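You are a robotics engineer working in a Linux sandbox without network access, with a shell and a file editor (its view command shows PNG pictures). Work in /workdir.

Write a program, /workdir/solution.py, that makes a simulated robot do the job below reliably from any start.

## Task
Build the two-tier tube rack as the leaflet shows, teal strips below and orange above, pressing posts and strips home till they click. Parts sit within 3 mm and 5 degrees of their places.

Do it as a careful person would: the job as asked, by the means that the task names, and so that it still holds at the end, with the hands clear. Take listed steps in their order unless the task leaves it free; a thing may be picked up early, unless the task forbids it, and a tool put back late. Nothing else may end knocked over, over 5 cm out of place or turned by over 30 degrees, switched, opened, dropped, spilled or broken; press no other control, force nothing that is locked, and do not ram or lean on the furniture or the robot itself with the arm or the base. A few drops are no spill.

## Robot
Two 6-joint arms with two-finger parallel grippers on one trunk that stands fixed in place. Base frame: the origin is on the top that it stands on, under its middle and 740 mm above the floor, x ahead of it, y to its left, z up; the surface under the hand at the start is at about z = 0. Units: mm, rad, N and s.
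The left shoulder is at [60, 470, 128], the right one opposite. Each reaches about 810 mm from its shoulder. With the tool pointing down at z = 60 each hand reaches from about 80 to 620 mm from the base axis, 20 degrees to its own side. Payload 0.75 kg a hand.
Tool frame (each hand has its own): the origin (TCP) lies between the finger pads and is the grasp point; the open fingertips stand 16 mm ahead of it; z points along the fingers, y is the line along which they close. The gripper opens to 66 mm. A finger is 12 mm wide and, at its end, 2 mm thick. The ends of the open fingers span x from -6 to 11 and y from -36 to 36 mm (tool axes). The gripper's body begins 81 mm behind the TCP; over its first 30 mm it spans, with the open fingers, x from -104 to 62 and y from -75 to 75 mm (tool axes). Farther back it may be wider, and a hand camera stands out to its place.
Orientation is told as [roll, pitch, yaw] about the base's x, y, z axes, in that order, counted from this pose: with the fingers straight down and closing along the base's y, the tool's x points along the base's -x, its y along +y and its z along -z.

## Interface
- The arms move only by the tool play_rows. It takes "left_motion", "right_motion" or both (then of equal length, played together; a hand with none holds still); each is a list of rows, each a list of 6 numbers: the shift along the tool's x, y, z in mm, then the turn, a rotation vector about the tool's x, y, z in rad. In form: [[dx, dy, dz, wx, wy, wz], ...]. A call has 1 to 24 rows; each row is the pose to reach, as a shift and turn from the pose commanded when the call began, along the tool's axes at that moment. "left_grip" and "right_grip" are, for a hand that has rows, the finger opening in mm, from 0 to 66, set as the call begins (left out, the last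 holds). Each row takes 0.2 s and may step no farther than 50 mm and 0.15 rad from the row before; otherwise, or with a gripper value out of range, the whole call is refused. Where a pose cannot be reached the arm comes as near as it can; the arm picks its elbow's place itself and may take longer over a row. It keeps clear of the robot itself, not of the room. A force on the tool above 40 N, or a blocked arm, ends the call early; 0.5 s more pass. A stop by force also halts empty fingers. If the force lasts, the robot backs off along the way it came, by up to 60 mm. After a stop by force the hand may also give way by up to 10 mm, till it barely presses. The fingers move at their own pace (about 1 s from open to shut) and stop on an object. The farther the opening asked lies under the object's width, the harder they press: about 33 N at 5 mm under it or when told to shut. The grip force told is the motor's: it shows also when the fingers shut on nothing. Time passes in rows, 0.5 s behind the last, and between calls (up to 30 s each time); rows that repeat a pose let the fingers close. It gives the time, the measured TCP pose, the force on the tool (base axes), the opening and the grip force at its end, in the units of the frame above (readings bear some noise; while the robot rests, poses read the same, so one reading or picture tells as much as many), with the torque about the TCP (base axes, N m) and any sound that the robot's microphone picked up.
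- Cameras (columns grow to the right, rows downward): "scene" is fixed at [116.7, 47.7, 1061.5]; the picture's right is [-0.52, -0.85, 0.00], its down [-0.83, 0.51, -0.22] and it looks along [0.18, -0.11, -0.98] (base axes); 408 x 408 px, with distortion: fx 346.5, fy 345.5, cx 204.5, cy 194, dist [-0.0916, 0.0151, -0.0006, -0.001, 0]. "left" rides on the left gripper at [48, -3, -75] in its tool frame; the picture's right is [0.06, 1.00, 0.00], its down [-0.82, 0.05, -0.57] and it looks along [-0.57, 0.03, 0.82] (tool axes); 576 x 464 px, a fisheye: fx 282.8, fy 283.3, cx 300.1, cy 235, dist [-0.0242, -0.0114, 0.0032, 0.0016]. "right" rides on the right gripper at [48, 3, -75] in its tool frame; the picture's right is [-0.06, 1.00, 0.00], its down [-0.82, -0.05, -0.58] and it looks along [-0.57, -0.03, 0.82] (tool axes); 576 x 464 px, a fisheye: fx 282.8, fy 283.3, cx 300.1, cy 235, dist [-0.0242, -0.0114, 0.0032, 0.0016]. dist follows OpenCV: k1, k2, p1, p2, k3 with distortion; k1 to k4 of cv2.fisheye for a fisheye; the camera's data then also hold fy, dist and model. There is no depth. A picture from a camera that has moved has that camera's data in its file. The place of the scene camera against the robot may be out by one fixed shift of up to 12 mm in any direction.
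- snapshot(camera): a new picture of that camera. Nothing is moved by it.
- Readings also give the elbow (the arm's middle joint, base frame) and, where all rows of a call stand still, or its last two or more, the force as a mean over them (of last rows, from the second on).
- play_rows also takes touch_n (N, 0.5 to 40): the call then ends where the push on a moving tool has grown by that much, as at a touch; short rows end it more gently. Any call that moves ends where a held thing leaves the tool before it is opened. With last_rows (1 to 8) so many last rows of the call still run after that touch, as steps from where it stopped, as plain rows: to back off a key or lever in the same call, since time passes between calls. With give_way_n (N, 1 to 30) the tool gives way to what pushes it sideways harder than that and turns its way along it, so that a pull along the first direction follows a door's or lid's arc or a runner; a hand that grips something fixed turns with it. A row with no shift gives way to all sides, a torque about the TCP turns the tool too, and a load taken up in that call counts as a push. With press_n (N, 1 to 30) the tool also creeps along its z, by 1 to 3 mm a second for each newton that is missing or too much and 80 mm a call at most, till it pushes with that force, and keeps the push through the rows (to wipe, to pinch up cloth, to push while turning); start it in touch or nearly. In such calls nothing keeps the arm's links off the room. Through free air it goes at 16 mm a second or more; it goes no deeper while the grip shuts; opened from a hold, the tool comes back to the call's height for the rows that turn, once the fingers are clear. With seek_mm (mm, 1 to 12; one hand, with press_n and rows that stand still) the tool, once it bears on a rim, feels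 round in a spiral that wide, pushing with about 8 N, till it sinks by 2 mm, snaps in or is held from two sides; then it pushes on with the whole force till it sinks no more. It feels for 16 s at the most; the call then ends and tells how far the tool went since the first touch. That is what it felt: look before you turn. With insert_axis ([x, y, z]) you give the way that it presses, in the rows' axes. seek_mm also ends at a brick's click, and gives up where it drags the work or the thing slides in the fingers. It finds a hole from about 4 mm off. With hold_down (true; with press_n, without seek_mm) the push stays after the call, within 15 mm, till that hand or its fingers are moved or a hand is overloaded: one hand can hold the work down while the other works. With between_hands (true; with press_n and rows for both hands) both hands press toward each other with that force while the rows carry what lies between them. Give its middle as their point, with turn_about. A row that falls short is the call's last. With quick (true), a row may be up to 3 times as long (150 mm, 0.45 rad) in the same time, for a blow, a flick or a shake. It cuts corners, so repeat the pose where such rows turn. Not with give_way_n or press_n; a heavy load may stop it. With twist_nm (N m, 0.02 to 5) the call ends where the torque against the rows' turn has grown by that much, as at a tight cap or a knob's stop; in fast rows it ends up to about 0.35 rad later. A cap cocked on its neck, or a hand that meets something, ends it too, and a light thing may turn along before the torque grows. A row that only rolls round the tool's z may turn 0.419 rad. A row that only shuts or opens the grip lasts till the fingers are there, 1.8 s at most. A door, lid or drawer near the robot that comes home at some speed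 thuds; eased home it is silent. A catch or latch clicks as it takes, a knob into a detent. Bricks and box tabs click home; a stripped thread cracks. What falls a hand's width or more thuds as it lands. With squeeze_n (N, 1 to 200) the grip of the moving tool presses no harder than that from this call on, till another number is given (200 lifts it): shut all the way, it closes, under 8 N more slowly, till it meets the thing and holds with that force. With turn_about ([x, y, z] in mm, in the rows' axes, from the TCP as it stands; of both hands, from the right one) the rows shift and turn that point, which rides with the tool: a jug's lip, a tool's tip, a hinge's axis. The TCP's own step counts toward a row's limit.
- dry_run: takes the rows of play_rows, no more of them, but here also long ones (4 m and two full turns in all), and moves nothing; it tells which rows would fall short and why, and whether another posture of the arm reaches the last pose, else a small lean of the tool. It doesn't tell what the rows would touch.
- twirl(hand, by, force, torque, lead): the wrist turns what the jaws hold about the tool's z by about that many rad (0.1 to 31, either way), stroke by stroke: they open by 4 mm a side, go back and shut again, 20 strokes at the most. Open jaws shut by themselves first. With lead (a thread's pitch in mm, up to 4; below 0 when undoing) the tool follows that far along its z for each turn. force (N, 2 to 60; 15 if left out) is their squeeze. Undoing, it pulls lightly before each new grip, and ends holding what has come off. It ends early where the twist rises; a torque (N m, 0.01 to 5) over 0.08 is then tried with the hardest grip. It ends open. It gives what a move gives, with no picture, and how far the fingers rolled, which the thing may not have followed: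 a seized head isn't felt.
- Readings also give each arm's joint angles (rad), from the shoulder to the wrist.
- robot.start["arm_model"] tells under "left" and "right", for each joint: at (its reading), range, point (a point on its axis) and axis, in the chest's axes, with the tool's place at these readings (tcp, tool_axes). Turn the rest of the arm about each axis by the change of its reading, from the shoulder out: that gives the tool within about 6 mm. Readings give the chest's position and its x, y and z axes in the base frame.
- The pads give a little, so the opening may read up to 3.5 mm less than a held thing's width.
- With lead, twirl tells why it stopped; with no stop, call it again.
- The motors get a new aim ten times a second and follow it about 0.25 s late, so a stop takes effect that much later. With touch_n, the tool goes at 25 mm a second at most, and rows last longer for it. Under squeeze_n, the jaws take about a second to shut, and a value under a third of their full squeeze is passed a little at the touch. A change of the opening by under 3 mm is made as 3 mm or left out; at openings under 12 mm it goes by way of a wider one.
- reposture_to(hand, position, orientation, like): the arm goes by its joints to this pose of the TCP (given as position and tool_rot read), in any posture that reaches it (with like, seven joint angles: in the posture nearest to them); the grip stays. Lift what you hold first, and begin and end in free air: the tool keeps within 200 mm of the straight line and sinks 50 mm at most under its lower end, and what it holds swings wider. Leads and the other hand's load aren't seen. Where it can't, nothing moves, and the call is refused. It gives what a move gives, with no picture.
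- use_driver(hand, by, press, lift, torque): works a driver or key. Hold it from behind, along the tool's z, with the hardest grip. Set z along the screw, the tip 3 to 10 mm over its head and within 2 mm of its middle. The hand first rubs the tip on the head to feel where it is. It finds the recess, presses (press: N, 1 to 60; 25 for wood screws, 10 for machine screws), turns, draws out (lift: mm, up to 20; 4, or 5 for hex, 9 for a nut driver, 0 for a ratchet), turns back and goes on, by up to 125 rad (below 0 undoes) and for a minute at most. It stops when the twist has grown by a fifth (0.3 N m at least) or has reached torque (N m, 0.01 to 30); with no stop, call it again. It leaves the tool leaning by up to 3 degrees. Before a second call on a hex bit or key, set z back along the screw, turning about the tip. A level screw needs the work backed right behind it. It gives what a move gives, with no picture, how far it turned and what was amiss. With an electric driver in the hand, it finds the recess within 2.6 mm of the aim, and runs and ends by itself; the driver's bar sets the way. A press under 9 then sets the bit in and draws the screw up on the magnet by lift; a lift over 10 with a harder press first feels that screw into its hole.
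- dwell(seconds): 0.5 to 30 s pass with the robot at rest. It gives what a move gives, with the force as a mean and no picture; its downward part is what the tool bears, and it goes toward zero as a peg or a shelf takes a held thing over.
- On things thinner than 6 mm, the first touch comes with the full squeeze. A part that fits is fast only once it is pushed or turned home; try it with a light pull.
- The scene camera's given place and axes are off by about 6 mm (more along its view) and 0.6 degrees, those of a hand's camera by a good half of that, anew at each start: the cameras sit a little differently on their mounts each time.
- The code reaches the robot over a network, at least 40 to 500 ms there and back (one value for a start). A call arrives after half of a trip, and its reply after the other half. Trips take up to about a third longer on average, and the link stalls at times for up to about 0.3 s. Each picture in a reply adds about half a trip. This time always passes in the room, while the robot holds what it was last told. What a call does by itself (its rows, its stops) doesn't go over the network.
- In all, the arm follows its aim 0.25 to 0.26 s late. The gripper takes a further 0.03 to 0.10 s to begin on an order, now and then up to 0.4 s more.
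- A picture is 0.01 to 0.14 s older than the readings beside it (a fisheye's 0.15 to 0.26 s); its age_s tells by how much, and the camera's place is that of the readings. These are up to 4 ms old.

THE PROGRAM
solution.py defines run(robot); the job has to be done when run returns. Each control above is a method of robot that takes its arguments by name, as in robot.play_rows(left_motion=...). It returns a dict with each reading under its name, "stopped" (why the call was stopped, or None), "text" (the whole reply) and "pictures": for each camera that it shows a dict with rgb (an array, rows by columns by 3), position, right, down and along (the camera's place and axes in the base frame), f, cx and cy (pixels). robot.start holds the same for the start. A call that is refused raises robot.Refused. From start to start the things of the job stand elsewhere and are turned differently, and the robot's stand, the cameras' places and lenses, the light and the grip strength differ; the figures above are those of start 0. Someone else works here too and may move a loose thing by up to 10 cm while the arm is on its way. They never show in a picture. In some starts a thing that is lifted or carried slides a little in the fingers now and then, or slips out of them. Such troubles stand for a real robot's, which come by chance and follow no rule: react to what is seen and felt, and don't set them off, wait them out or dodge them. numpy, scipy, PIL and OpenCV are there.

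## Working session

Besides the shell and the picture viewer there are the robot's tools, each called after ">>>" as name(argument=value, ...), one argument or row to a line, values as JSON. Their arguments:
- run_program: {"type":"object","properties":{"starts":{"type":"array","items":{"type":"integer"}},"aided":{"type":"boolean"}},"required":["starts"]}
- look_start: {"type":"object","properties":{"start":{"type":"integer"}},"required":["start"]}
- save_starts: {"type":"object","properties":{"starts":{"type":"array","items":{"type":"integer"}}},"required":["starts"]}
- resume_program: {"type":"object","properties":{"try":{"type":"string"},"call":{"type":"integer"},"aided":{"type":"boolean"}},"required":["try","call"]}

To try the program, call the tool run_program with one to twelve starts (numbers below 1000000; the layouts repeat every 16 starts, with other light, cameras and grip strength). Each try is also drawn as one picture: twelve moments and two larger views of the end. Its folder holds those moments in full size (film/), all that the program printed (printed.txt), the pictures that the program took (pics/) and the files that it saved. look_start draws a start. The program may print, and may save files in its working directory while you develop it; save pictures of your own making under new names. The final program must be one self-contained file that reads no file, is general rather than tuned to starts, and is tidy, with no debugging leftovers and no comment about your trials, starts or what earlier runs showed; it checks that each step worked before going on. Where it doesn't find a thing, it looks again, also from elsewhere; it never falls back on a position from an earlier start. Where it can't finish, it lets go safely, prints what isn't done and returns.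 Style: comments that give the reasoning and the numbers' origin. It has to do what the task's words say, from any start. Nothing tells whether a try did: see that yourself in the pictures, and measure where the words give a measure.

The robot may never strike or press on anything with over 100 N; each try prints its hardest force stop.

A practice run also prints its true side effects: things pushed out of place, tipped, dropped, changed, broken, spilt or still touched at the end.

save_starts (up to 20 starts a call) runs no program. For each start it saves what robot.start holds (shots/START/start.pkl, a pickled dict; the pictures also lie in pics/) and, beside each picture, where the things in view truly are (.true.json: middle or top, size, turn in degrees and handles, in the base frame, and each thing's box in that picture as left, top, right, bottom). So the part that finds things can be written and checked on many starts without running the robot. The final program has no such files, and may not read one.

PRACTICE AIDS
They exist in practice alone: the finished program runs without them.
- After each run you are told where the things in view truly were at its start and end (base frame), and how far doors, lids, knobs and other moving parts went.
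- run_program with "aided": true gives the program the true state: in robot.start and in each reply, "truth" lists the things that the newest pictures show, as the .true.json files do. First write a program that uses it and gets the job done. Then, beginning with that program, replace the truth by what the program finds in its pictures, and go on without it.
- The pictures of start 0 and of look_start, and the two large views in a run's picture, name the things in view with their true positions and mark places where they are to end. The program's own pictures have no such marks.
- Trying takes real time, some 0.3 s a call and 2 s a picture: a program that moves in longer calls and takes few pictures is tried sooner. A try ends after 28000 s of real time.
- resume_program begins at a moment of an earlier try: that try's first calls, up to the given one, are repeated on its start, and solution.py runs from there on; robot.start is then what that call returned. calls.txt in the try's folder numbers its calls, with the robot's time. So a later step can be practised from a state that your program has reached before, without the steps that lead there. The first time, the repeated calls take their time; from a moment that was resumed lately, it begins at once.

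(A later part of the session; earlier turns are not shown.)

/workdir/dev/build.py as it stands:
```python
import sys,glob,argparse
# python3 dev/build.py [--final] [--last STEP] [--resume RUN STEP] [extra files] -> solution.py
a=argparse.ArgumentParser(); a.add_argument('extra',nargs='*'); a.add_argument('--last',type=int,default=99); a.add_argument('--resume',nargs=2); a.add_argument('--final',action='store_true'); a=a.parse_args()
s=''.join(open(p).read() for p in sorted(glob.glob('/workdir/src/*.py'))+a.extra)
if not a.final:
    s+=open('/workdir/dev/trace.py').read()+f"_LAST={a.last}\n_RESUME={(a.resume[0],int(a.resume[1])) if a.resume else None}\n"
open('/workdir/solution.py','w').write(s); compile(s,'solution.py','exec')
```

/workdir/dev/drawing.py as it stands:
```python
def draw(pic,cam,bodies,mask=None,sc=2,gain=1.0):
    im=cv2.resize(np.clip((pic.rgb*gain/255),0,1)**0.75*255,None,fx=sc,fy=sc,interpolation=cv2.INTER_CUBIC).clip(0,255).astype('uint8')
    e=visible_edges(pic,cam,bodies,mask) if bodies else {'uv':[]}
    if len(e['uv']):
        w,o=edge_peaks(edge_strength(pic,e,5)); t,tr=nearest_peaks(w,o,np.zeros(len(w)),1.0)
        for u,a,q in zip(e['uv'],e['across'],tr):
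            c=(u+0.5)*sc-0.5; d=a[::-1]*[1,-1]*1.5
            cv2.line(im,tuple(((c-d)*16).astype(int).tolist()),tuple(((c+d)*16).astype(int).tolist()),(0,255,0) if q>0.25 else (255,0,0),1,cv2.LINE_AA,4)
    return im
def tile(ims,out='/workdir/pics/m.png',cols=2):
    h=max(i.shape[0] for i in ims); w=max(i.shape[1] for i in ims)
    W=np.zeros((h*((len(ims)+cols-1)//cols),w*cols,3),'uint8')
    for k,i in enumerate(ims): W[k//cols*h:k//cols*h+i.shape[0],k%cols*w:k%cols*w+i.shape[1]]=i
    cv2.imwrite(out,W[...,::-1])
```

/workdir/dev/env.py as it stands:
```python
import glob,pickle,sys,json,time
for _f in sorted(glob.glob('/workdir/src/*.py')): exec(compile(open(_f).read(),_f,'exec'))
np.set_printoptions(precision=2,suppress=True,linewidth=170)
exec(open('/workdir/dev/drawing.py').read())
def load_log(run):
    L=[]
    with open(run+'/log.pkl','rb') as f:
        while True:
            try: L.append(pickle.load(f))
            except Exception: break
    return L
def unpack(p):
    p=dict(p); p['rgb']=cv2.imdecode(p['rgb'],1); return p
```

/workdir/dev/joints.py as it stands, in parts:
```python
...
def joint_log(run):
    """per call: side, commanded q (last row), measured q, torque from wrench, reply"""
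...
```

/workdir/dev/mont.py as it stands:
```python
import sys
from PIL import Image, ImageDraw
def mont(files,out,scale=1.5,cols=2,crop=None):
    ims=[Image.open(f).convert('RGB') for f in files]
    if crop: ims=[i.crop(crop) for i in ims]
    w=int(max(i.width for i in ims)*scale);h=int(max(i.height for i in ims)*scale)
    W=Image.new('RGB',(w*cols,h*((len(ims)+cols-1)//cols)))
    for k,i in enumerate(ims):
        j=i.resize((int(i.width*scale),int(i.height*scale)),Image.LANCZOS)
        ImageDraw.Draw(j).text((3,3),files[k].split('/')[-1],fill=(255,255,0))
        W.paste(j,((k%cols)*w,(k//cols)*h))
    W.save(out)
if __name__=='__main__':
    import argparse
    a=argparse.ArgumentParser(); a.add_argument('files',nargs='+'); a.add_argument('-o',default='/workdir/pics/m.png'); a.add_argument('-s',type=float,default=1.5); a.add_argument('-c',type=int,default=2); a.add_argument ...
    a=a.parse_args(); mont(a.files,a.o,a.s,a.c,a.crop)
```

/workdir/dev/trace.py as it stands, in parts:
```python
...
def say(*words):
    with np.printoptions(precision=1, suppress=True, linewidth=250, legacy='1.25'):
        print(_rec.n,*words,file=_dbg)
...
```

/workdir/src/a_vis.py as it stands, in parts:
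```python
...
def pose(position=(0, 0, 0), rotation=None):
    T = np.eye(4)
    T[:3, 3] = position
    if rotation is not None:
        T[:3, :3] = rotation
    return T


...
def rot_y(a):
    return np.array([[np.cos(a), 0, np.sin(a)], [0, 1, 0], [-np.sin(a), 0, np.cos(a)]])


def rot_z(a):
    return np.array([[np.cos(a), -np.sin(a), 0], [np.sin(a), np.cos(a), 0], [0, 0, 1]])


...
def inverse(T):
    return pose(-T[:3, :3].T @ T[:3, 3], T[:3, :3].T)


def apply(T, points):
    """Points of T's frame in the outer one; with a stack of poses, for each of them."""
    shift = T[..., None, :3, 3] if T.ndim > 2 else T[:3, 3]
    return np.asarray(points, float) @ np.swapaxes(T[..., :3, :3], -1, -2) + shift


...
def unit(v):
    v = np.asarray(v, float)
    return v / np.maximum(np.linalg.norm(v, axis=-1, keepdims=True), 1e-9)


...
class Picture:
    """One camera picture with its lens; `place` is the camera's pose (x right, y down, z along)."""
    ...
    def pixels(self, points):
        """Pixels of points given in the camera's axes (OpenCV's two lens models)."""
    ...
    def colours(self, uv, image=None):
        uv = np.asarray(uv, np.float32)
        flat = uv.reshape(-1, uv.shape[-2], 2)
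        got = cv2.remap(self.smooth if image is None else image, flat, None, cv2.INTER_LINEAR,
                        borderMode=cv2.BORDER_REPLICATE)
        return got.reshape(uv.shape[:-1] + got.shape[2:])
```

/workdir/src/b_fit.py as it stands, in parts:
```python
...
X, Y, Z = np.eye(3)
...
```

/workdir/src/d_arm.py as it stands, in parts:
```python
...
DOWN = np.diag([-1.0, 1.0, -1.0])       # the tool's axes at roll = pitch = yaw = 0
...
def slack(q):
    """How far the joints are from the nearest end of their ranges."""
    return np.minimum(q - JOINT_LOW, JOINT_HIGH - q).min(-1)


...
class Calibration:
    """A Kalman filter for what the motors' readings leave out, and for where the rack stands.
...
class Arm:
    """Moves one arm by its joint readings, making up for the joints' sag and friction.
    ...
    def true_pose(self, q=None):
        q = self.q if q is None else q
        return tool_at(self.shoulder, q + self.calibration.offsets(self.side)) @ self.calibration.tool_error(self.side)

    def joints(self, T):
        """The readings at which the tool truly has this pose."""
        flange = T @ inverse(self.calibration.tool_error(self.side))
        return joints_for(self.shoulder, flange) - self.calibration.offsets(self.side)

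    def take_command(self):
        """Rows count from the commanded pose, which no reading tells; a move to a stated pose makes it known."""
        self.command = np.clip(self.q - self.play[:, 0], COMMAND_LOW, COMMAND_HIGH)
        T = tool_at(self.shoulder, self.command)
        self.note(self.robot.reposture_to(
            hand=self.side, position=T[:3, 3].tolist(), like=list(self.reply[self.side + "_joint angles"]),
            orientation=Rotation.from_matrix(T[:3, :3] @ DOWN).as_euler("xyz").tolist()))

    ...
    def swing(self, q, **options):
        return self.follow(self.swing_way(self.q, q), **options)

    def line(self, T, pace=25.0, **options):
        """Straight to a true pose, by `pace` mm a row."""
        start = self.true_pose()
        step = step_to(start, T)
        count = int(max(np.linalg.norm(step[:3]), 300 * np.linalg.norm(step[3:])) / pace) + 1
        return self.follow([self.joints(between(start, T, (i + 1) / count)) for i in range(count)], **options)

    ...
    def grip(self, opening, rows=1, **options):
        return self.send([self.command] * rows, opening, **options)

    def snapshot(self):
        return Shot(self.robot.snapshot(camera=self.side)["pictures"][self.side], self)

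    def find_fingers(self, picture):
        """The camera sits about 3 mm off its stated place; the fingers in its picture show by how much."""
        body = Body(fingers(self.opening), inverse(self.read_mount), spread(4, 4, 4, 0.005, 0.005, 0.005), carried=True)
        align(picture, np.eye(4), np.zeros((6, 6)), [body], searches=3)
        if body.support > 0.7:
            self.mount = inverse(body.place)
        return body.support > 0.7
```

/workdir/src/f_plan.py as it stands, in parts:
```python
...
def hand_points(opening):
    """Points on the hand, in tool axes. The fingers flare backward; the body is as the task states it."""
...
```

```bash
cd /workdir; cat > dev/t9.py <<'E'
__name__='x'; exec(open('/workdir/dev/joints.py').read())
D=joint_log('runs/012_start0')
np.set_printoptions(precision=1)
K=np.array([43,265,227,100,80,10])*1e3
for i in list(range(55,88))+list(range(91,102)):
    s,c,q,t,r,kw=D[i]
    if i==55: q0=q
    print(i,'dq',((q-q0)*1e3).round().astype(int),'lag',((q-c)*1e3).round().astype(int),'tau',(t/100).round().astype(int),'sag+noise',((q-c-t/K)*1e3).round().astype(int))
E
python3 dev/t9.py
```

```text
55 dq [0 0 0 0 0 0] lag [-7 14 -1  5  0 -4] tau [-6 -8 -2 -3  1  0] sag+noise [ 7 17  0  7 -1 -4]
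56 dq [0 1 0 0 1 0] lag [-8 14 -1  6  2 -6] tau [  2 -16 -11  -2  -2   0] sag+noise [-12  20   4   7   4  -2]
57 dq [ 1  2  0  1  1 -1] lag [-7 14 -3  8  3 -8] tau [ -7 -22 -15  -5  -2   0] sag+noise [10 22  4 13  5 -3]
58 dq [ 2  1  1  1  1 -1] lag [-8 13 -3  9  3 -8] tau [ -2 -15  -9  -2   0  -1] sag+noise [-4 18  1 11  4 -1]
59 dq [ 3  2  2  1 -1 -1] lag [-7 12 -3  9  3 -9] tau [ -3 -16 -15  -3  -5  -1] sag+noise [-1 18  4 12  9  0]
60 dq [ 6  2  9 -5 -4  8] lag [-6 11  3  4  1 -1] tau [ -3 -22 -18  -3  -5  -1] sag+noise [ 1 20 11  8  7  9]
61 dq [10  2  9 -9 -5 13] lag [-2 10  3  1  1  3] tau [ -1 -16 -11  -2  -3  -1] sag+noise [ 0 16  8  3  5 14]
62 dq [ 11   2  14 -10  -5  13] lag [-3  9  6  2  2  2] tau [ -4 -15 -17  -3  -6  -1] sag+noise [ 6 15 13  5  9  7]
63 dq [ 11   2  15 -10  -7  15] lag [-4  8  6  2  1  3] tau [ -2 -15 -16  -3  -5   0] sag+noise [ 2 14 14  5  8  6]
64 dq [ 11   3  16 -10  -9  15] lag [-5  8  7  3  0  2] tau [ -7 -10   1  -3   5   0] sag+noise [13 12  7  6 -6 -1]
65 dq [ 11   3  18 -10  -9  14] lag [-6  8  7  5  1  0] tau [ -2  -9 -14  -2  -6   0] sag+noise [-2 11 13  7  8 -1]
66 dq [ 11   3  18  -9 -10  14] lag [-7  6  7  6  1 -2] tau [ -4 -12 -15  -4  -5   0] sag+noise [ 3 11 13 10  8  2]
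67 dq [ 11   3  18  -9 -10  14] lag [-8  6  5  7  2 -3] tau [ -7 -18  -9  -4   1   0] sag+noise [ 9 12 10 11  1 -3]
68 dq [ 11   3  18  -9 -10  14] lag [-6  8  8  5  0  0] tau [-2 -3  6  0  6  0] sag+noise [-1  9  5  5 -8 -5]
69 dq [11  4 18 -9 -7 14] lag [-4 10 10  4  1  2] tau [-9  2 13 -1  9  1] sag+noise [ 17   9   4   5 -10  -6]
70 dq [11  4 18 -8 -2 12] lag [-2 13 11  2  4  2] tau [ 0  7 22  2 13  1] sag+noise [ -1  10   1   0 -12  -7]
71 dq [11  4 15 -6  3  8] lag [ 0 14 11  2  7  0] tau [-4 11 27  2 16  1] sag+noise [  9  10  -1   0 -13  -8]
72 dq [11  4 14 -5  1  6] lag [ 2 16 12  1  3  0] tau [ 0 11 16  1  8  0] sag+noise [ 1 12  5  0 -7  0]
73 dq [11  4 14 -4  2  6] lag [ 4 18 14  0  2  2] tau [ 1 14 25  3 12  0] sag+noise [  1  13   3  -3 -13   1]
74 dq [11  4  7 -3  7  4] lag [ 6 20  8 -1  5  2] tau [ 7 15 27  6 14  1] sag+noise [-11  15  -3  -6 -13  -7]
75 dq [ 9  6  1 -3 13  1] lag [ 7 24  5 -2  9  0] tau [-1 12 24  3 13  1] sag+noise [ 8 19 -6 -5 -7 -9]
76 dq [ 9  6 -1 -2 16 -1] lag [ 8 26  5 -3  9  1] tau [ 0 18 27  3 13  1] sag+noise [ 9 19 -7 -6 -7 -6]
77 dq [ 4  5  0  8 13 -1] lag [ 5 28  7  4  5  3] tau [ 3 10  7  1  2  0] sag+noise [-1 24  4  3  2  0]
78 dq [ 3  6 -2 10 15 -2] lag [ 7 30  8  4  5  4] tau [ 0 21 22  3  7  1] sag+noise [ 6 22 -2  2 -4 -5]
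79 dq [  0   6 -11  12  24  -8] lag [ 5 32  0  4 12  0] tau [ 3 15 22  3 10  1] sag+noise [-3 26 -9  1  0 -5]
80 dq [ -3   5 -12  12  25 -12] lag [ 4 34  1  3 11 -2] tau [ 1 18 20  3  7  1] sag+noise [ 2 27 -8  0  3 -8]
81 dq [ -3   5 -13  12  25 -12] lag [ 6 35  2  1  9  0] tau [ 6 17  8  3 -2  1] sag+noise [-8 29 -1 -2 11 -7]
82 dq [ -5   3 -12  14  26 -14] lag [ 7 36  5  1  8  0] tau [  5   7 -12   0 -12   0] sag+noise [-5 33 11  0 23  2]
83 dq [ -8   2 -14  15  24 -14] lag [ 6 36  6 -1  4  2] tau [ 6 13 -2  1 -8 -1] sag+noise [-8 31  7 -2 13  7]
84 dq [ -8   0 -13  14  24 -13] lag [ 7 37  8 -3  2  5] tau [  3  11 -13   0 -15   0] sag+noise [ 0 32 14 -3 21  6]
85 dq [ -9   0 -15  17  30 -15] lag [ 8 38  9 -3  6  5] tau [ 2 25 14  3  0  1] sag+noise [ 4 29  3 -5  7 -3]
86 dq [-12  -3 -15  19  28 -18] lag [ 7 37 11 -2  2  3] tau [ 7 16 -1  2 -8  0] sag+noise [-9 31 11 -4 12 -1]
87 dq [-14  -5 -19  21  34 -21] lag [ 8 38  9 -2  6  3] tau [-2 27 16  2  1  1] sag+noise [11 27  2 -4  5 -9]
91 dq [  91  398 -493 -246  394  860] lag [-7 15  7  6 -5 -8] tau [ -5 -15 -16  -6  -8  -1] sag+noise [ 5 21 14 12  5  4]
92 dq [  91  406 -503 -244  382  868] lag [ -7  15   3  10   3 -10] tau [-3  1 13  1 15 -1] sag+noise [  0  15  -3   9 -16   0]
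93 dq [  91  409 -471 -249  359  884] lag [-6 11  0  6 -2 -4] tau [  2 -16 -10  -2  -1  -1] sag+noise [-11  17   4   7  -1   7]
94 dq [  91  421 -468 -248  352  885] lag [  2  16 -10   9   8  -6] tau [  4 -15  -2  -1   6   0] sag+noise [-8 21 -9 10  1 -5]
95 dq [  91  430 -462 -248  339  892] lag [  2  16 -15  10  13 -16] tau [  1 -16  -8  -4   0  -1] sag+noise [  0  22 -12  14  12  -2]
96 dq [  92  433 -454 -251  327  899] lag [  3  11 -17   9  17 -18] tau [  8 -40 -23  -5  -1  -1] sag+noise [-15  26  -7  14  18  -7]
97 dq [  93  432 -450 -261  316  910] lag [  4  -1 -22   0  21 -16] tau [  8 -65 -28  -8   8  -1] sag+noise [-15  24  -9   8  12  -2]
98 dq [  95  423 -430 -271  297  932] lag [  6 -20 -10 -13  19  -4] tau [  13 -109  -59  -15    1    0] sag+noise [-23  21  16   2  18  -5]
99 dq [  96  420 -422 -279  279  934] lag [  7 -34  -8 -20  15  -3] tau [   7 -123  -51  -16   17   -1] sag+noise [-8 13 15 -4 -6  3]
100 dq [  96  436 -453 -281  280  946] lag [  7 -29 -22 -19  30  -6] tau [  -4 -116  -27  -15   37   -1] sag+noise [ 16  15 -10  -4 -15  -1]
101 dq [  98  428 -434 -291  260  955] lag [  9 -48 -29 -27  25   1] tau [   4 -161  -70  -23   18    0] sag+noise [ 0 12  2 -5  3 -2]
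```

```bash
cd /workdir; cat > dev/t10.py <<'E'
exec(open('/workdir/dev/env.py').read())
for run in ('011_start0','011_start1'):
    L=load_log('runs/'+run)
    for i,(n,kw,r) in enumerate(L):
        h=[l for l in r.get('text','').split('\n') if 'heard' in l]
        if h: print(run,i,h)
L=load_log('runs/011_start0')
for i in range(236,246):
    n,kw,r=L[i]
    if n=='play_rows': print(i,r['right_position'],r['right_tool_rot'],r['right_ft_force'],r['right_grip_width'],np.array(kw['right_motion'][-1]).round(1),len(kw['right_motion']))
    if r.get('truth'): print([(t['name'][-4:],t['centre']) for t in r['truth'] if 'post' in t['name']])
E
python3 dev/t10.py; grep " tube \[" runs/011_start0/debug.txt | cut -c1-110 | head -22; ls runs/011_start0/film; ls runs/011_start0/*.jpg | tr '\n' ' ' | cut -c1-1500
```

```text
011_start0 225 ['heard: snap']
011_start1 221 ['heard: snap']
236 [342.9, -495.6, 55.6] [-0.025, 0.349, 2.842] [2.2, 0.9, 15.4] 66.0 [-82.3  27.2  91.   -0.   -0.1  -0.1] 6
[('post', [255.0, -415.0, 71.0]), ('post', [303.0, -414.0, 71.0]), ('post', [348.0, -414.0, 71.0])]
[('post', [255.0, -415.0, 71.0]), ('post', [303.0, -414.0, 71.0]), ('post', [348.0, -414.0, 71.0])]
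238 [348.9, -494.6, 54.8] [-0.051, 0.367, 2.797] [0.4, 2.5, 1.2] 36.6 [-11.3  -0.7  15.9  -0.   -0.   -0. ] 3
[('post', [255.0, -415.0, 71.0]), ('post', [306.0, -414.0, 71.0]), ('post', [348.0, -413.0, 71.0])]
239 [353.8, -497.7, 55.7] [-0.033, 0.384, 2.817] [-7.3, -1.3, 36.6] 36.6 [-21.8   7.4  17.5  -0.   -0.1  -0.1] 2
[('post', [255.0, -415.0, 71.0]), ('post', [308.0, -415.0, 71.0]), ('post', [349.0, -413.0, 71.0])]
240 [354.9, -497.7, 56.0] [-0.036, 0.389, 2.812] [2.3, -0.4, 1.7] 36.6 [-13.7   1.8   7.1  -0.   -0.   -0. ] 2
[('post', [255.0, -415.0, 71.0]), ('post', [308.0, -415.0, 71.0]), ('post', [348.0, -413.0, 71.0])]
241 [358.3, -497.1, 55.8] [-0.043, 0.401, 2.806] [0.3, 0.9, 1.0] 36.6 [-48.9   9.7  35.3  -0.   -0.1  -0.1] 5
[('post', [255.0, -415.0, 71.0]), ('post', [309.0, -414.0, 71.0]), ('post', [348.0, -413.0, 71.0])]
242 [330.3, -497.3, 13.7] [0.03, 0.272, 2.904] [-7.3, -0.7, 25.8] 36.3 [-52.3  11.7  33.2  -0.   -0.2  -0.1] 3
[('post', [255.0, -415.0, 71.0]), ('post', [294.0, -410.0, 71.0]), ('post', [348.0, -413.0, 71.0])]
243 [336.2, -497.0, 18.9] [0.012, 0.311, 2.862] [2.8, -1.8, -2.9] 36.6 [ 21.3  -3.5 -14.    0.    0.1   0.1] 1
[('post', [255.0, -415.0, 71.0]), ('post', [295.0, -409.0, 71.0]), ('post', [347.0, -414.0, 71.0])]
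244 [336.1, -496.7, 20.7] [0.012, 0.312, 2.88] [2.0, 1.0, -3.0] 36.6 [ 0.7  2.7 -0.5 -0.  -0.  -0. ] 1
[('post', [255.0, -415.0, 71.0]), ('post', [295.0, -409.0, 71.0]), ('post', [347.0, -414.0, 71.0])]
245 [336.5, -497.8, 21.1] [0.017, 0.312, 2.88] [-2.3, -0.7, -1.1] 10.8 [0. 0. 0. 0. 0. 0.] 1
[('post', [255.0, -415.0, 71.0]), ('post', [295.0, -409.0, 71.0]), ('post', [347.0, -414.0, 71.0])]
43 tube [1.0, 1.1, 0.5, 0.7, 2.6, 1.1, 0.5, 1.2, 2.0, 0.9] left [581.4 323.4  20.6] grasp [ 0.  0. -1.] [ 3.3 
64     tube [-114.3    0.1   20.7] [105.   -0.3   2.1] [ 10.  -11.9   0.1]
66     tube [-109.1    0.1   20.6] [110.1  -0.2   1.9] [-13.7  14.6  -1.9]
68     tube [-109.3   -0.3    2.2] [110.7  -0.6   2.4] [  9.2 -11.4   4.8]
72 tube [1.2, 1.1, 0.5, 0.7, 2.6, 1.3, 0.5, 1.3, 1.3] right [ 595.4 -347.4    6.5] grasp [ 0.  0. -1.] [ 3.3  
96     tube [-113.5    0.1   19.4] [105.8   0.2   1.6] [-1.2 -0.9 -5.2]
98     tube [-110.6   -0.7   19.2] [108.5  -0.1  -0.2] [11.6 12.1 -3. ]
100     tube [-109.8   -0.7    1.7] [110.2  -0.2   0.2] [10.3 10.6 -0.6]
104 tube [1.2, 1.1, 0.8, 2.8, 1.3, 0.6, 1.3, 1.3] right [ 158.8 -215.     7.2] grasp [ 0.2  0.  -1. ] [ 1.2  0
126     tube [-115.4    0.3   18. ] [103.8  -0.1  -0.8] [-12.7 -14.1  -1.9]
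128     tube [-113.8    1.9   20. ] [105.3   4.    1. ] [-3.2 -1.4 -5.9]
130     tube [-114.2    1.2    2.8] [105.8   2.8   2.4] [-6.6 -3.2  4.1]
134 tube [3.6, 3.6, 3.4, 5.1, 3.7, 3.7, 3.5] right [ 262.4 -259.1   22.1] grasp [ 0.  0. -1.] [3.3 0.  7. ]
152     tube [-112.6   -0.9   20.7] [106.5  -0.8   1.7] [ 9.1  9.  -2.4]
154     tube [-109.    -0.9   18.5] [110.2   0.1   0.3] [-4.6 -4.4  0.7]
156     tube [-109.3    0.1    2.1] [110.7  -0.5   1.5] [ 0.4 -1.  -3.1]
160 tube [3.6, 3.8, 5.5, 3.7, 3.8, 3.5] left [164.4 140.1   5.2] grasp [-0.2  0.  -1. ] [ 5.3  0.  10.9]
181     tube [113.5   2.3  25.5] [-105.7    1.5    6.6] [-6.1 10.9 -0.9]
183     tube [109.4   0.9  20.8] [-109.9    0.9    2.5] [-0.5  2.1  0.1]
185     tube [110.    0.1   4.2] [-110.    -0.5    2.6] [-9.1 12.6 -0.2]
00_0s.png
01_24s.png
02_43s.png
03_90s.png
04_112s.png
05_145s.png
06_172s.png
07_214s.png
08_272s.png
09_336s.png
10_399s.png
11_474s.png
runs/011_start0/fit0060.jpg runs/011_start0/fit0072.jpg runs/011_start0/fit0075.jpg runs/011_start0/fit0077.jpg runs/011_start0/fit0088.jpg runs/011_start0/fit0090.jpg runs/011_start0/fit0104.jpg runs/011_start0/fit0106.jpg runs/011_start0/fit0108.jpg runs/011_start0/fit0120.jpg runs/011_start0/fit0122.jpg runs/011_start0/fit0134.jpg runs/011_start0/fit0136.jpg runs/011_start0/fit0139.jpg runs/011_start0/fit0147.jpg runs/011_start0/fit0149.jpg runs/011_start0/fit0160.jpg runs/011_start0/fit0163.jpg runs/011_start0/fit0165.jpg runs/011_start0/fit0175.jpg runs/011_start0/fit0177.jpg runs/011_start0/fit0189.jpg runs/011_start0/fit0192.jpg runs/011_start0/fit0194.jpg runs/011_start0/fit0204.jpg runs/011_start0/fit0206.jpg runs/011_start0/fit0213.jpg runs/011_start0/fit0221.jpg runs/011_start0/fit0227.jpg runs/011_start0/fit0232.jpg runs/011_start0/fit0235.jpg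 runs/011_start0/fit0237.jpg runs/011_start0/fit0250.jpg runs/011_start0/fit0252.jpg runs/011_start0/fit0259.jpg runs/011_start0/fit0267.jpg runs/011_start0/fit0273.jpg runs/011_start0/fit0278.jpg runs/011_start0/fit0280.jpg runs/011_start0/fit0282.jpg runs/011_start0/fit0293.jpg runs/011_start0/fit0295.jpg runs/011_start0/fit0302.jpg runs/011_start0/fit0310.jpg runs/011_start0/fit0316.jpg runs/011_start0/fit0321.jpg runs/011_start0/fit0323.jpg runs/011_start0/fit0325.jpg runs/011_start0/fit0335.jpg runs/011_start0/fit0337.jpg runs/011_start0/fit0344.jpg runs/011_start0/fit0352.jpg runs/011_start0/fit0358.jpg runs/011_start0/
```

```bash
cd /workdir; python3 dev/mont.py runs/011_start0/fit0235.jpg runs/011_start0/fit0237.jpg runs/011_start0/film/09_336s.png runs/011_start0/film/06_172s.png -s 0.75 -c 2; cat dev/cache.py
```

```text
__name__='x'; exec(open('/workdir/dev/t_base.py').read())
import os
def white_of(cal,V,side):
    W=[]
    for a,p,q in V:
        if a.side!=side: continue
        g=np.stack(np.meshgrid(np.linspace(-70,70,8),np.linspace(-80,80,8),[6.]),-1).reshape(1,-1,3)
        uv=p.pixels(apply(inverse(a.true_pose(q)@a.mount)@cal.rack,g)); ok=p.inside(uv)&(p.colours(uv,p.mask)==0); c=np.log(p.colours(uv)[ok]+8)
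        W+=list(c[c.max(1)<5.5])
    W=np.array(W); return np.median(W[:,[0,2]]-W[:,[1]],0)
def survey(run):
    cal,arms,V,truth=calibrate(run,False); out=[]
    W={s:white_of(cal,V,s) for s in SIGN}
    for a,p,q in V:
        cal.travelled(a.side,2000)
        a.white=W[a.side]; p.locate(); out.append(p)
    return cal,out,truth
```

View /workdir/pics/m.png

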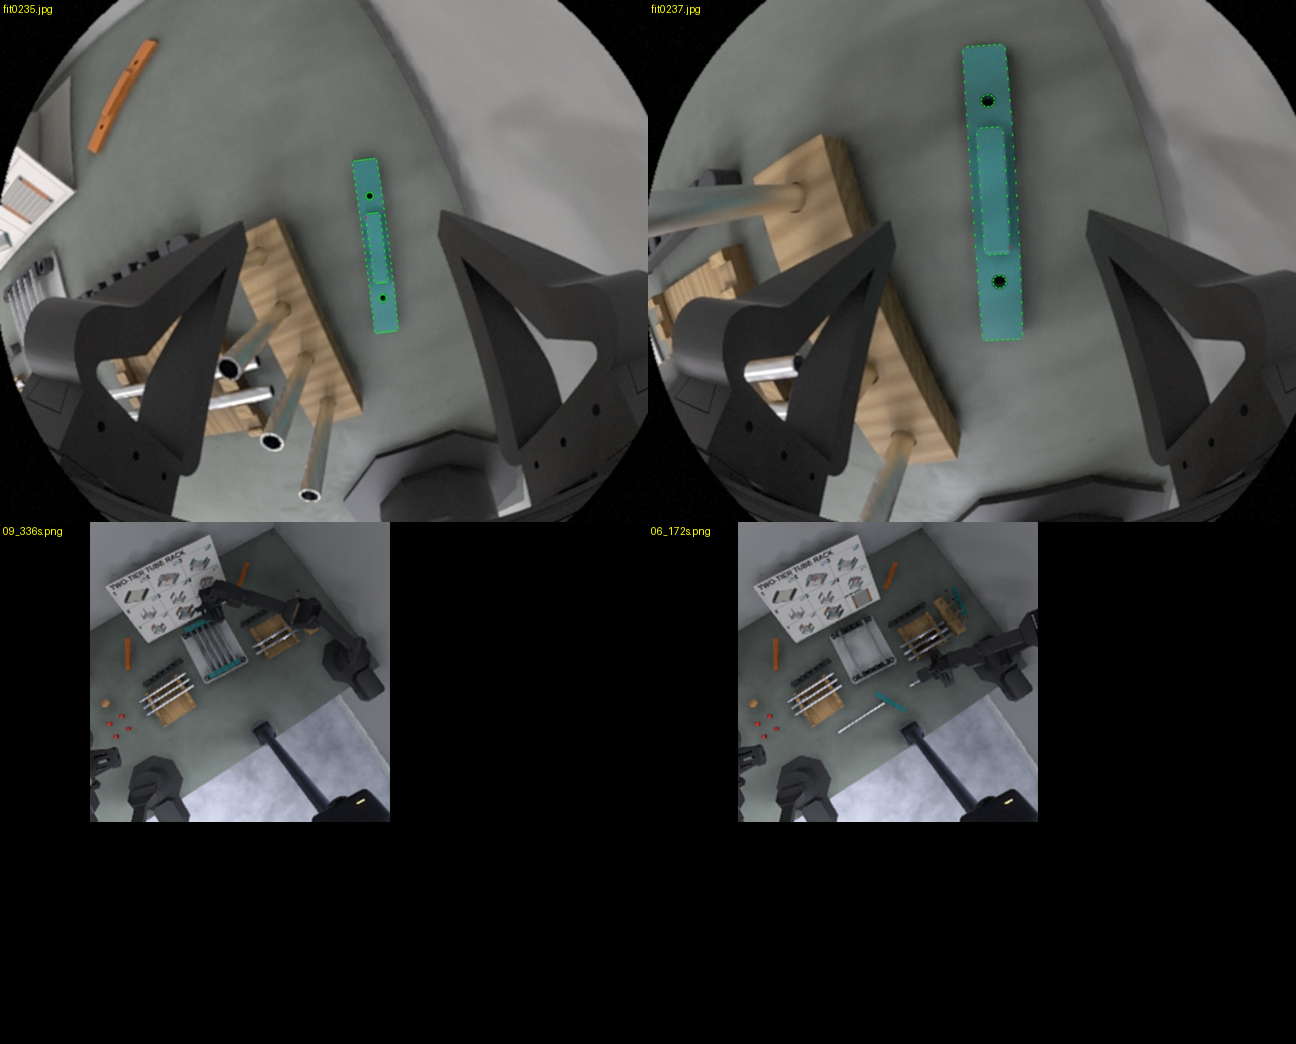

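```bash
cd /workdir; cat > dev/x3.py <<'E'

def run(robot):
    cal=Calibration(); a=Arm(robot,'right',cal); l=Arm(robot,'left',cal); a.take_command(); l.take_command()
    a.find_fingers(a.lens); l.find_fingers(l.lens)
    l.swing(l.joints(pose((215,430,330),rot_z(-0.25)@DOWN)))
    # left camera looks level at the right hand
    d=unit([0.35,-1,-0.25]); x=unit(Z-d*(Z@d)); R=np.column_stack([x,np.cross(d,x),d])@rot_y(0.17)
    T=pose(np.array([330,-130,290])-d*210,R); q=l.joints(T); say(q,slack(q))
    out=[]
    a.swing(a.joints(pose((330,-130,220),rot_z(0.3)@DOWN)))
    l.swing(q,hold=2)
    h=np.arctan2(d[1],d[0])+np.pi
    for yaw,ops in ((h,(66,26,0)),(h-np.pi/2,(0,66)),(h-np.pi,(26,))):
        q=a.joints(pose((330,-130,220),rot_z(yaw)@DOWN)); say(q,slack(q))
        if slack(q)<-0.05: continue
        a.swing(q,hold=2)
        for o in ops:
            a.grip(o); a.grip(o); s=l.snapshot(); out.append((s.rgb.astype('uint8'),s.camera,a.true_pose(),a.opening))
    _pickle.dump(out,open('hand.pkl','wb'))
E
python3 dev/build.py dev/x3.py
```

```text
(no output)
```

>>> run_program(
  starts=[0],
  aided=true,
)

```text
start 0: the program ran to its end; ended at 37 s after 27 calls; force stops 0; side effects: none; picture: runs/013_start0/film.png
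truly, at the start (base frame, mm): white rack base middle [405.0, -16.0, 20.0], turned 175.0 degrees; long bright tube middle [161.0, 139.0, 6.0], turned -90.0 degrees; long bright tube middle [580.0, 317.0, 20.0], turned 147.0 degrees; long bright tube middle [313.0, 252.0, 22.0], turned -89.0 degrees; long bright tube middle [344.0, 252.0, 22.0], turned -89.0 degrees; long bright tube middle [375.0, 253.0, 22.0], turned -89.0 degrees; long bright tube middle [254.0, -261.0, 22.0], turned -92.0 degrees; long bright tube middle [285.0, -262.0, 22.0], turned -92.0 degrees; long bright tube middle [316.0, -263.0, 22.0], turned -92.0 degrees; long bright tube middle [585.0, -353.0, 6.0], turned -84.0 degrees; long bright tube middle [151.0, -215.0, 6.0], turned -97.0 degrees; black side rail middle [431.0, 222.0, 17.0], turned 3.0 degrees; black side rail middle [430.0, -260.0, 17.0], turned 0.0 degrees; short bright post middle [256.0, -415.0, 71.0], turned 91.0 degrees; short bright post middle [302.0, -415.0, 71.0], turned 91.0 degrees; short bright post middle [347.0, -414.0, 71.0], turned 91.0 degrees
truly, at the end (base frame, mm): white rack base middle [405.0, -16.0, 20.0], turned 175.0 degrees; long bright tube middle [161.0, 139.0, 6.0], turned -90.0 degrees; long bright tube middle [580.0, 317.0, 20.0], turned 147.0 degrees; long bright tube middle [313.0, 252.0, 22.0], turned -89.0 degrees; long bright tube middle [344.0, 252.0, 22.0], turned -89.0 degrees; long bright tube middle [375.0, 253.0, 22.0], turned -89.0 degrees; long bright tube middle [254.0, -261.0, 22.0], turned -92.0 degrees; long bright tube middle [285.0, -262.0, 22.0], turned -92.0 degrees; long bright tube middle [316.0, -263.0, 22.0], turned -92.0 degrees; long bright tube middle [585.0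, -353.0, 6.0], turned -84.0 degrees; long bright tube middle [151.0, -215.0, 6.0], turned -97.0 degrees; black side rail middle [431.0, 222.0, 17.0], turned 3.0 degrees; black side rail middle [430.0, -260.0, 17.0], turned 0.0 degrees; short bright post middle [256.0, -415.0, 71.0], turned 91.0 degrees; short bright post middle [302.0, -415.0, 71.0], turned 91.0 degrees; short bright post middle [347.0, -414.0, 71.0], turned 91.0 degrees
```

```bash
cd /workdir; cat runs/013_start0/debug.txt; python3 - <<'E'
exec(open('/workdir/dev/env.py').read())
H=pickle.load(open('runs/013_start0/hand.pkl','rb')); L=load_log('runs/013_start0'); P=Picture(unpack(L[0][2]['pictures']['left']))
ims=[]
for rgb,cam,T,o in H:
    im=(np.clip(rgb/255,0,1)**0.6*255).astype('uint8').copy()
    uv=P.pixels(apply(inverse(cam)@T,hand_points(o)))
    for u in uv: cv2.circle(im,tuple(np.rint(u).astype(int).tolist()),1,(255,0,0),-1)
    ims.append(im[:380,60:520])
while len(ims)%3: ims.append(ims[0]*0)
cv2.imwrite('pics/m.png',np.vstack([np.hstack(ims[i:i+3]) for i in range(0,len(ims),3)])[...,::-1])
E
```

```text
3 [-1.  -0.1  1.9 -2.3  0.3 -0.8] -0.4258773688729516
6 [ 0.9  0.5  1.1 -0.   1.6 -1. ] 0.45206724552397604
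16 [ 0.9  0.5  1.1 -0.   1.6  0.6] 0.45206724552397604
23 [ 0.9  0.5  1.1 -0.   1.6  2.1] 0.45206724552397604
27 end cpu 1
```

View /workdir/pics/m.png

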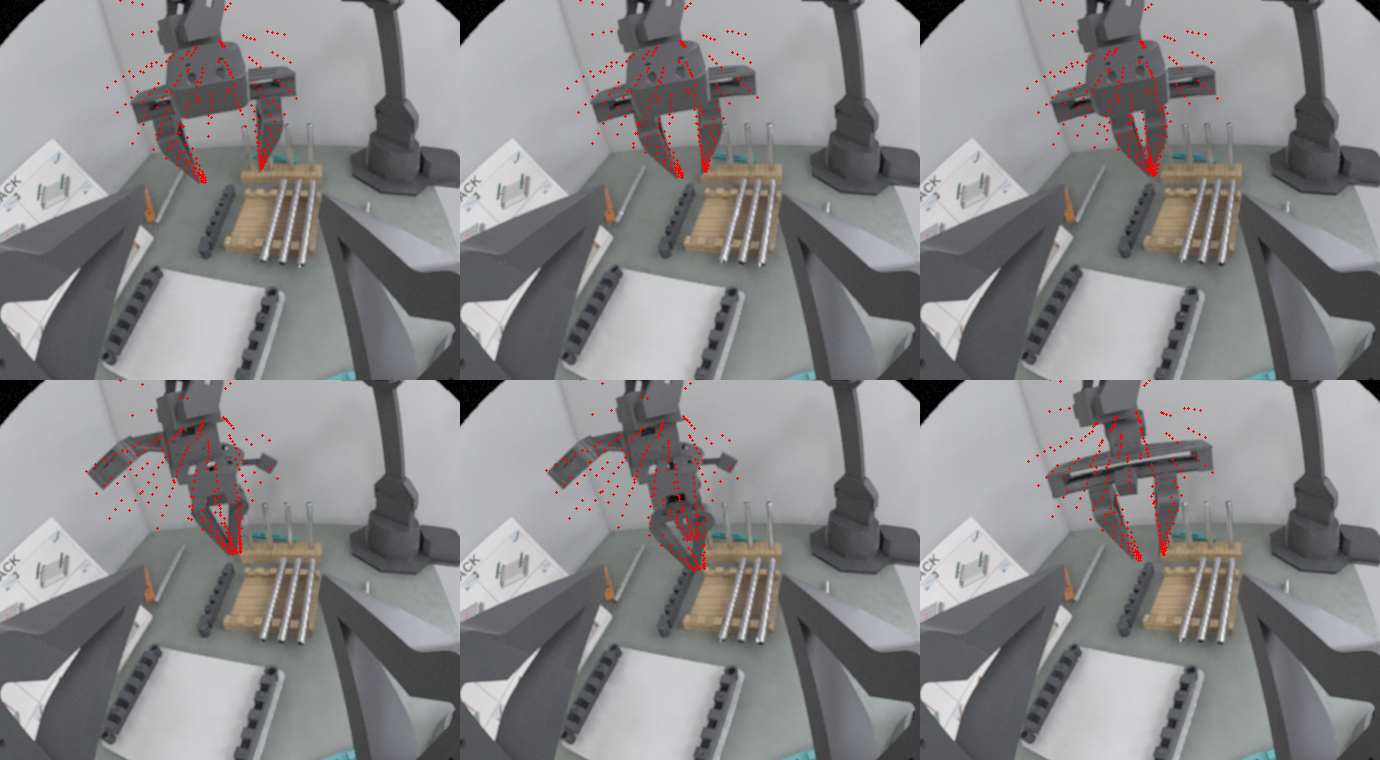

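```bash
cd /workdir; python3 - <<'E'
exec(open('/workdir/dev/env.py').read())
H=pickle.load(open('runs/013_start0/hand.pkl','rb')); L=load_log('runs/013_start0'); P=Picture(unpack(L[0][2]['pictures']['left']))
ims=[]
for k,plane in ((3,'y'),(5,'x'),(1,'x')):
    rgb,cam,T,o=H[k]
    u,v=np.meshgrid(np.arange(-150,110,0.6) if plane=='y' else np.arange(-130,130,0.6),np.arange(-230,40,0.6))
    pts=np.stack([u,0*u,v] if plane=='y' else [0*u-5,u,v],-1)
    print(apply(inverse(T),cam[:3,3]))
    im=P.colours(P.pixels(apply(inverse(cam)@T,pts)),(np.clip(rgb/255,0,1)**0.6*255).astype('float32')).astype('uint8').copy()
    for a in range(-140,130,20):
        c=int((a-u[0,0])/0.6); cv2.line(im,(c,0),(c,999),(255,0,0) if a==0 else (255,255,0),1) if 0 else None
        for b in range(-220,40,20):
            r=int((b+230)/0.6); cv2.circle(im,(c,r),2 if a%100==0 and b%100==0 else 1,(255,0,0) if a==0 or b==0 else (255,255,0),-1)
    ims.append(im)
cv2.imwrite('pics/m.png',np.hstack(ims)[...,::-1])
E
```

```text
[  20.54  276.09 -153.13]
[ 272.73  -21.95 -148.73]
[-276.8    21.07 -151.41]
```

View /workdir/pics/m.png

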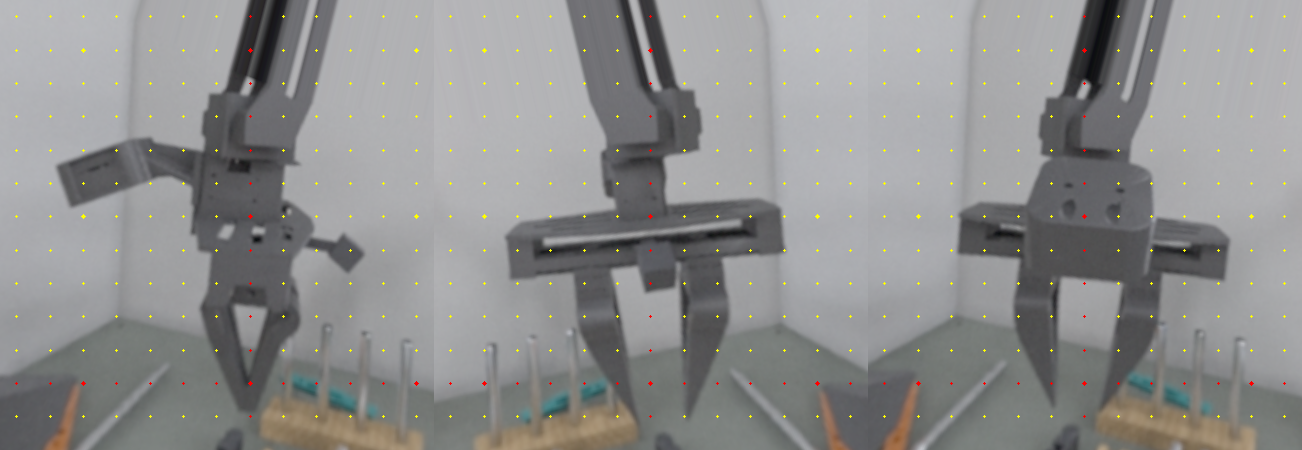

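```bash
cd /workdir; python3 dev/mont.py runs/011_start0/fit0204.jpg runs/011_start0/fit0213.jpg runs/011_start0/fit0250.jpg runs/011_start0/fit0259.jpg -s 0.9 -c 2
```

```text
(no output)
```

View /workdir/pics/m.png

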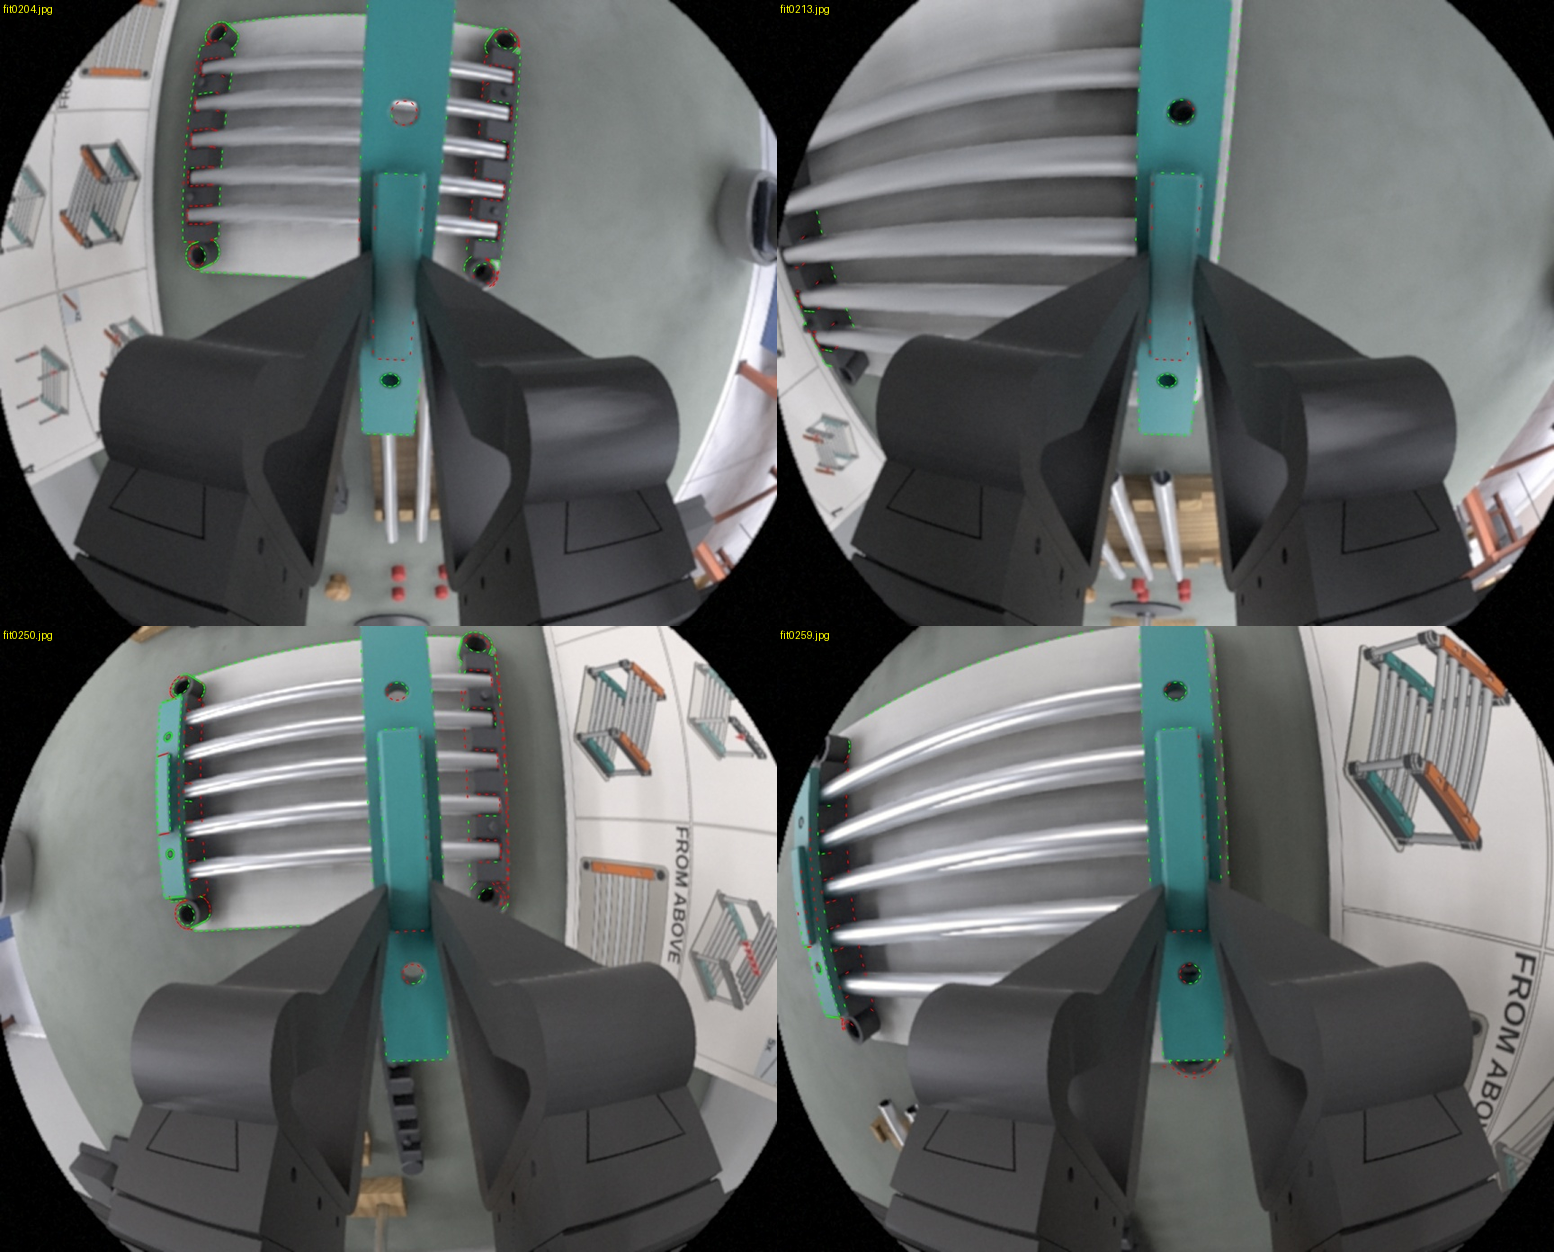

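```bash
cd /workdir; python3 - <<'E'
exec(open('/workdir/dev/env.py').read())
ims=[]
for run,calls in (('011_start0',(280,282,293,302,335,344)),):
    L=load_log('runs/'+run)
    for c in calls:
        p=[v for v in L[c][2]['pictures'].values()][0]; im=cv2.imdecode(p['rgb'],1)
        ims.append((np.clip(im/255,0,1)**0.7*255).astype('uint8')[20:400,110:490])
cv2.imwrite('pics/m.png',cv2.resize(np.vstack([np.hstack(ims[i:i+3]) for i in range(0,len(ims),3)])[...,::-1],None,fx=1.3,fy=1.3,interpolation=cv2.INTER_CUBIC))
E
```

```text
(no output)
```

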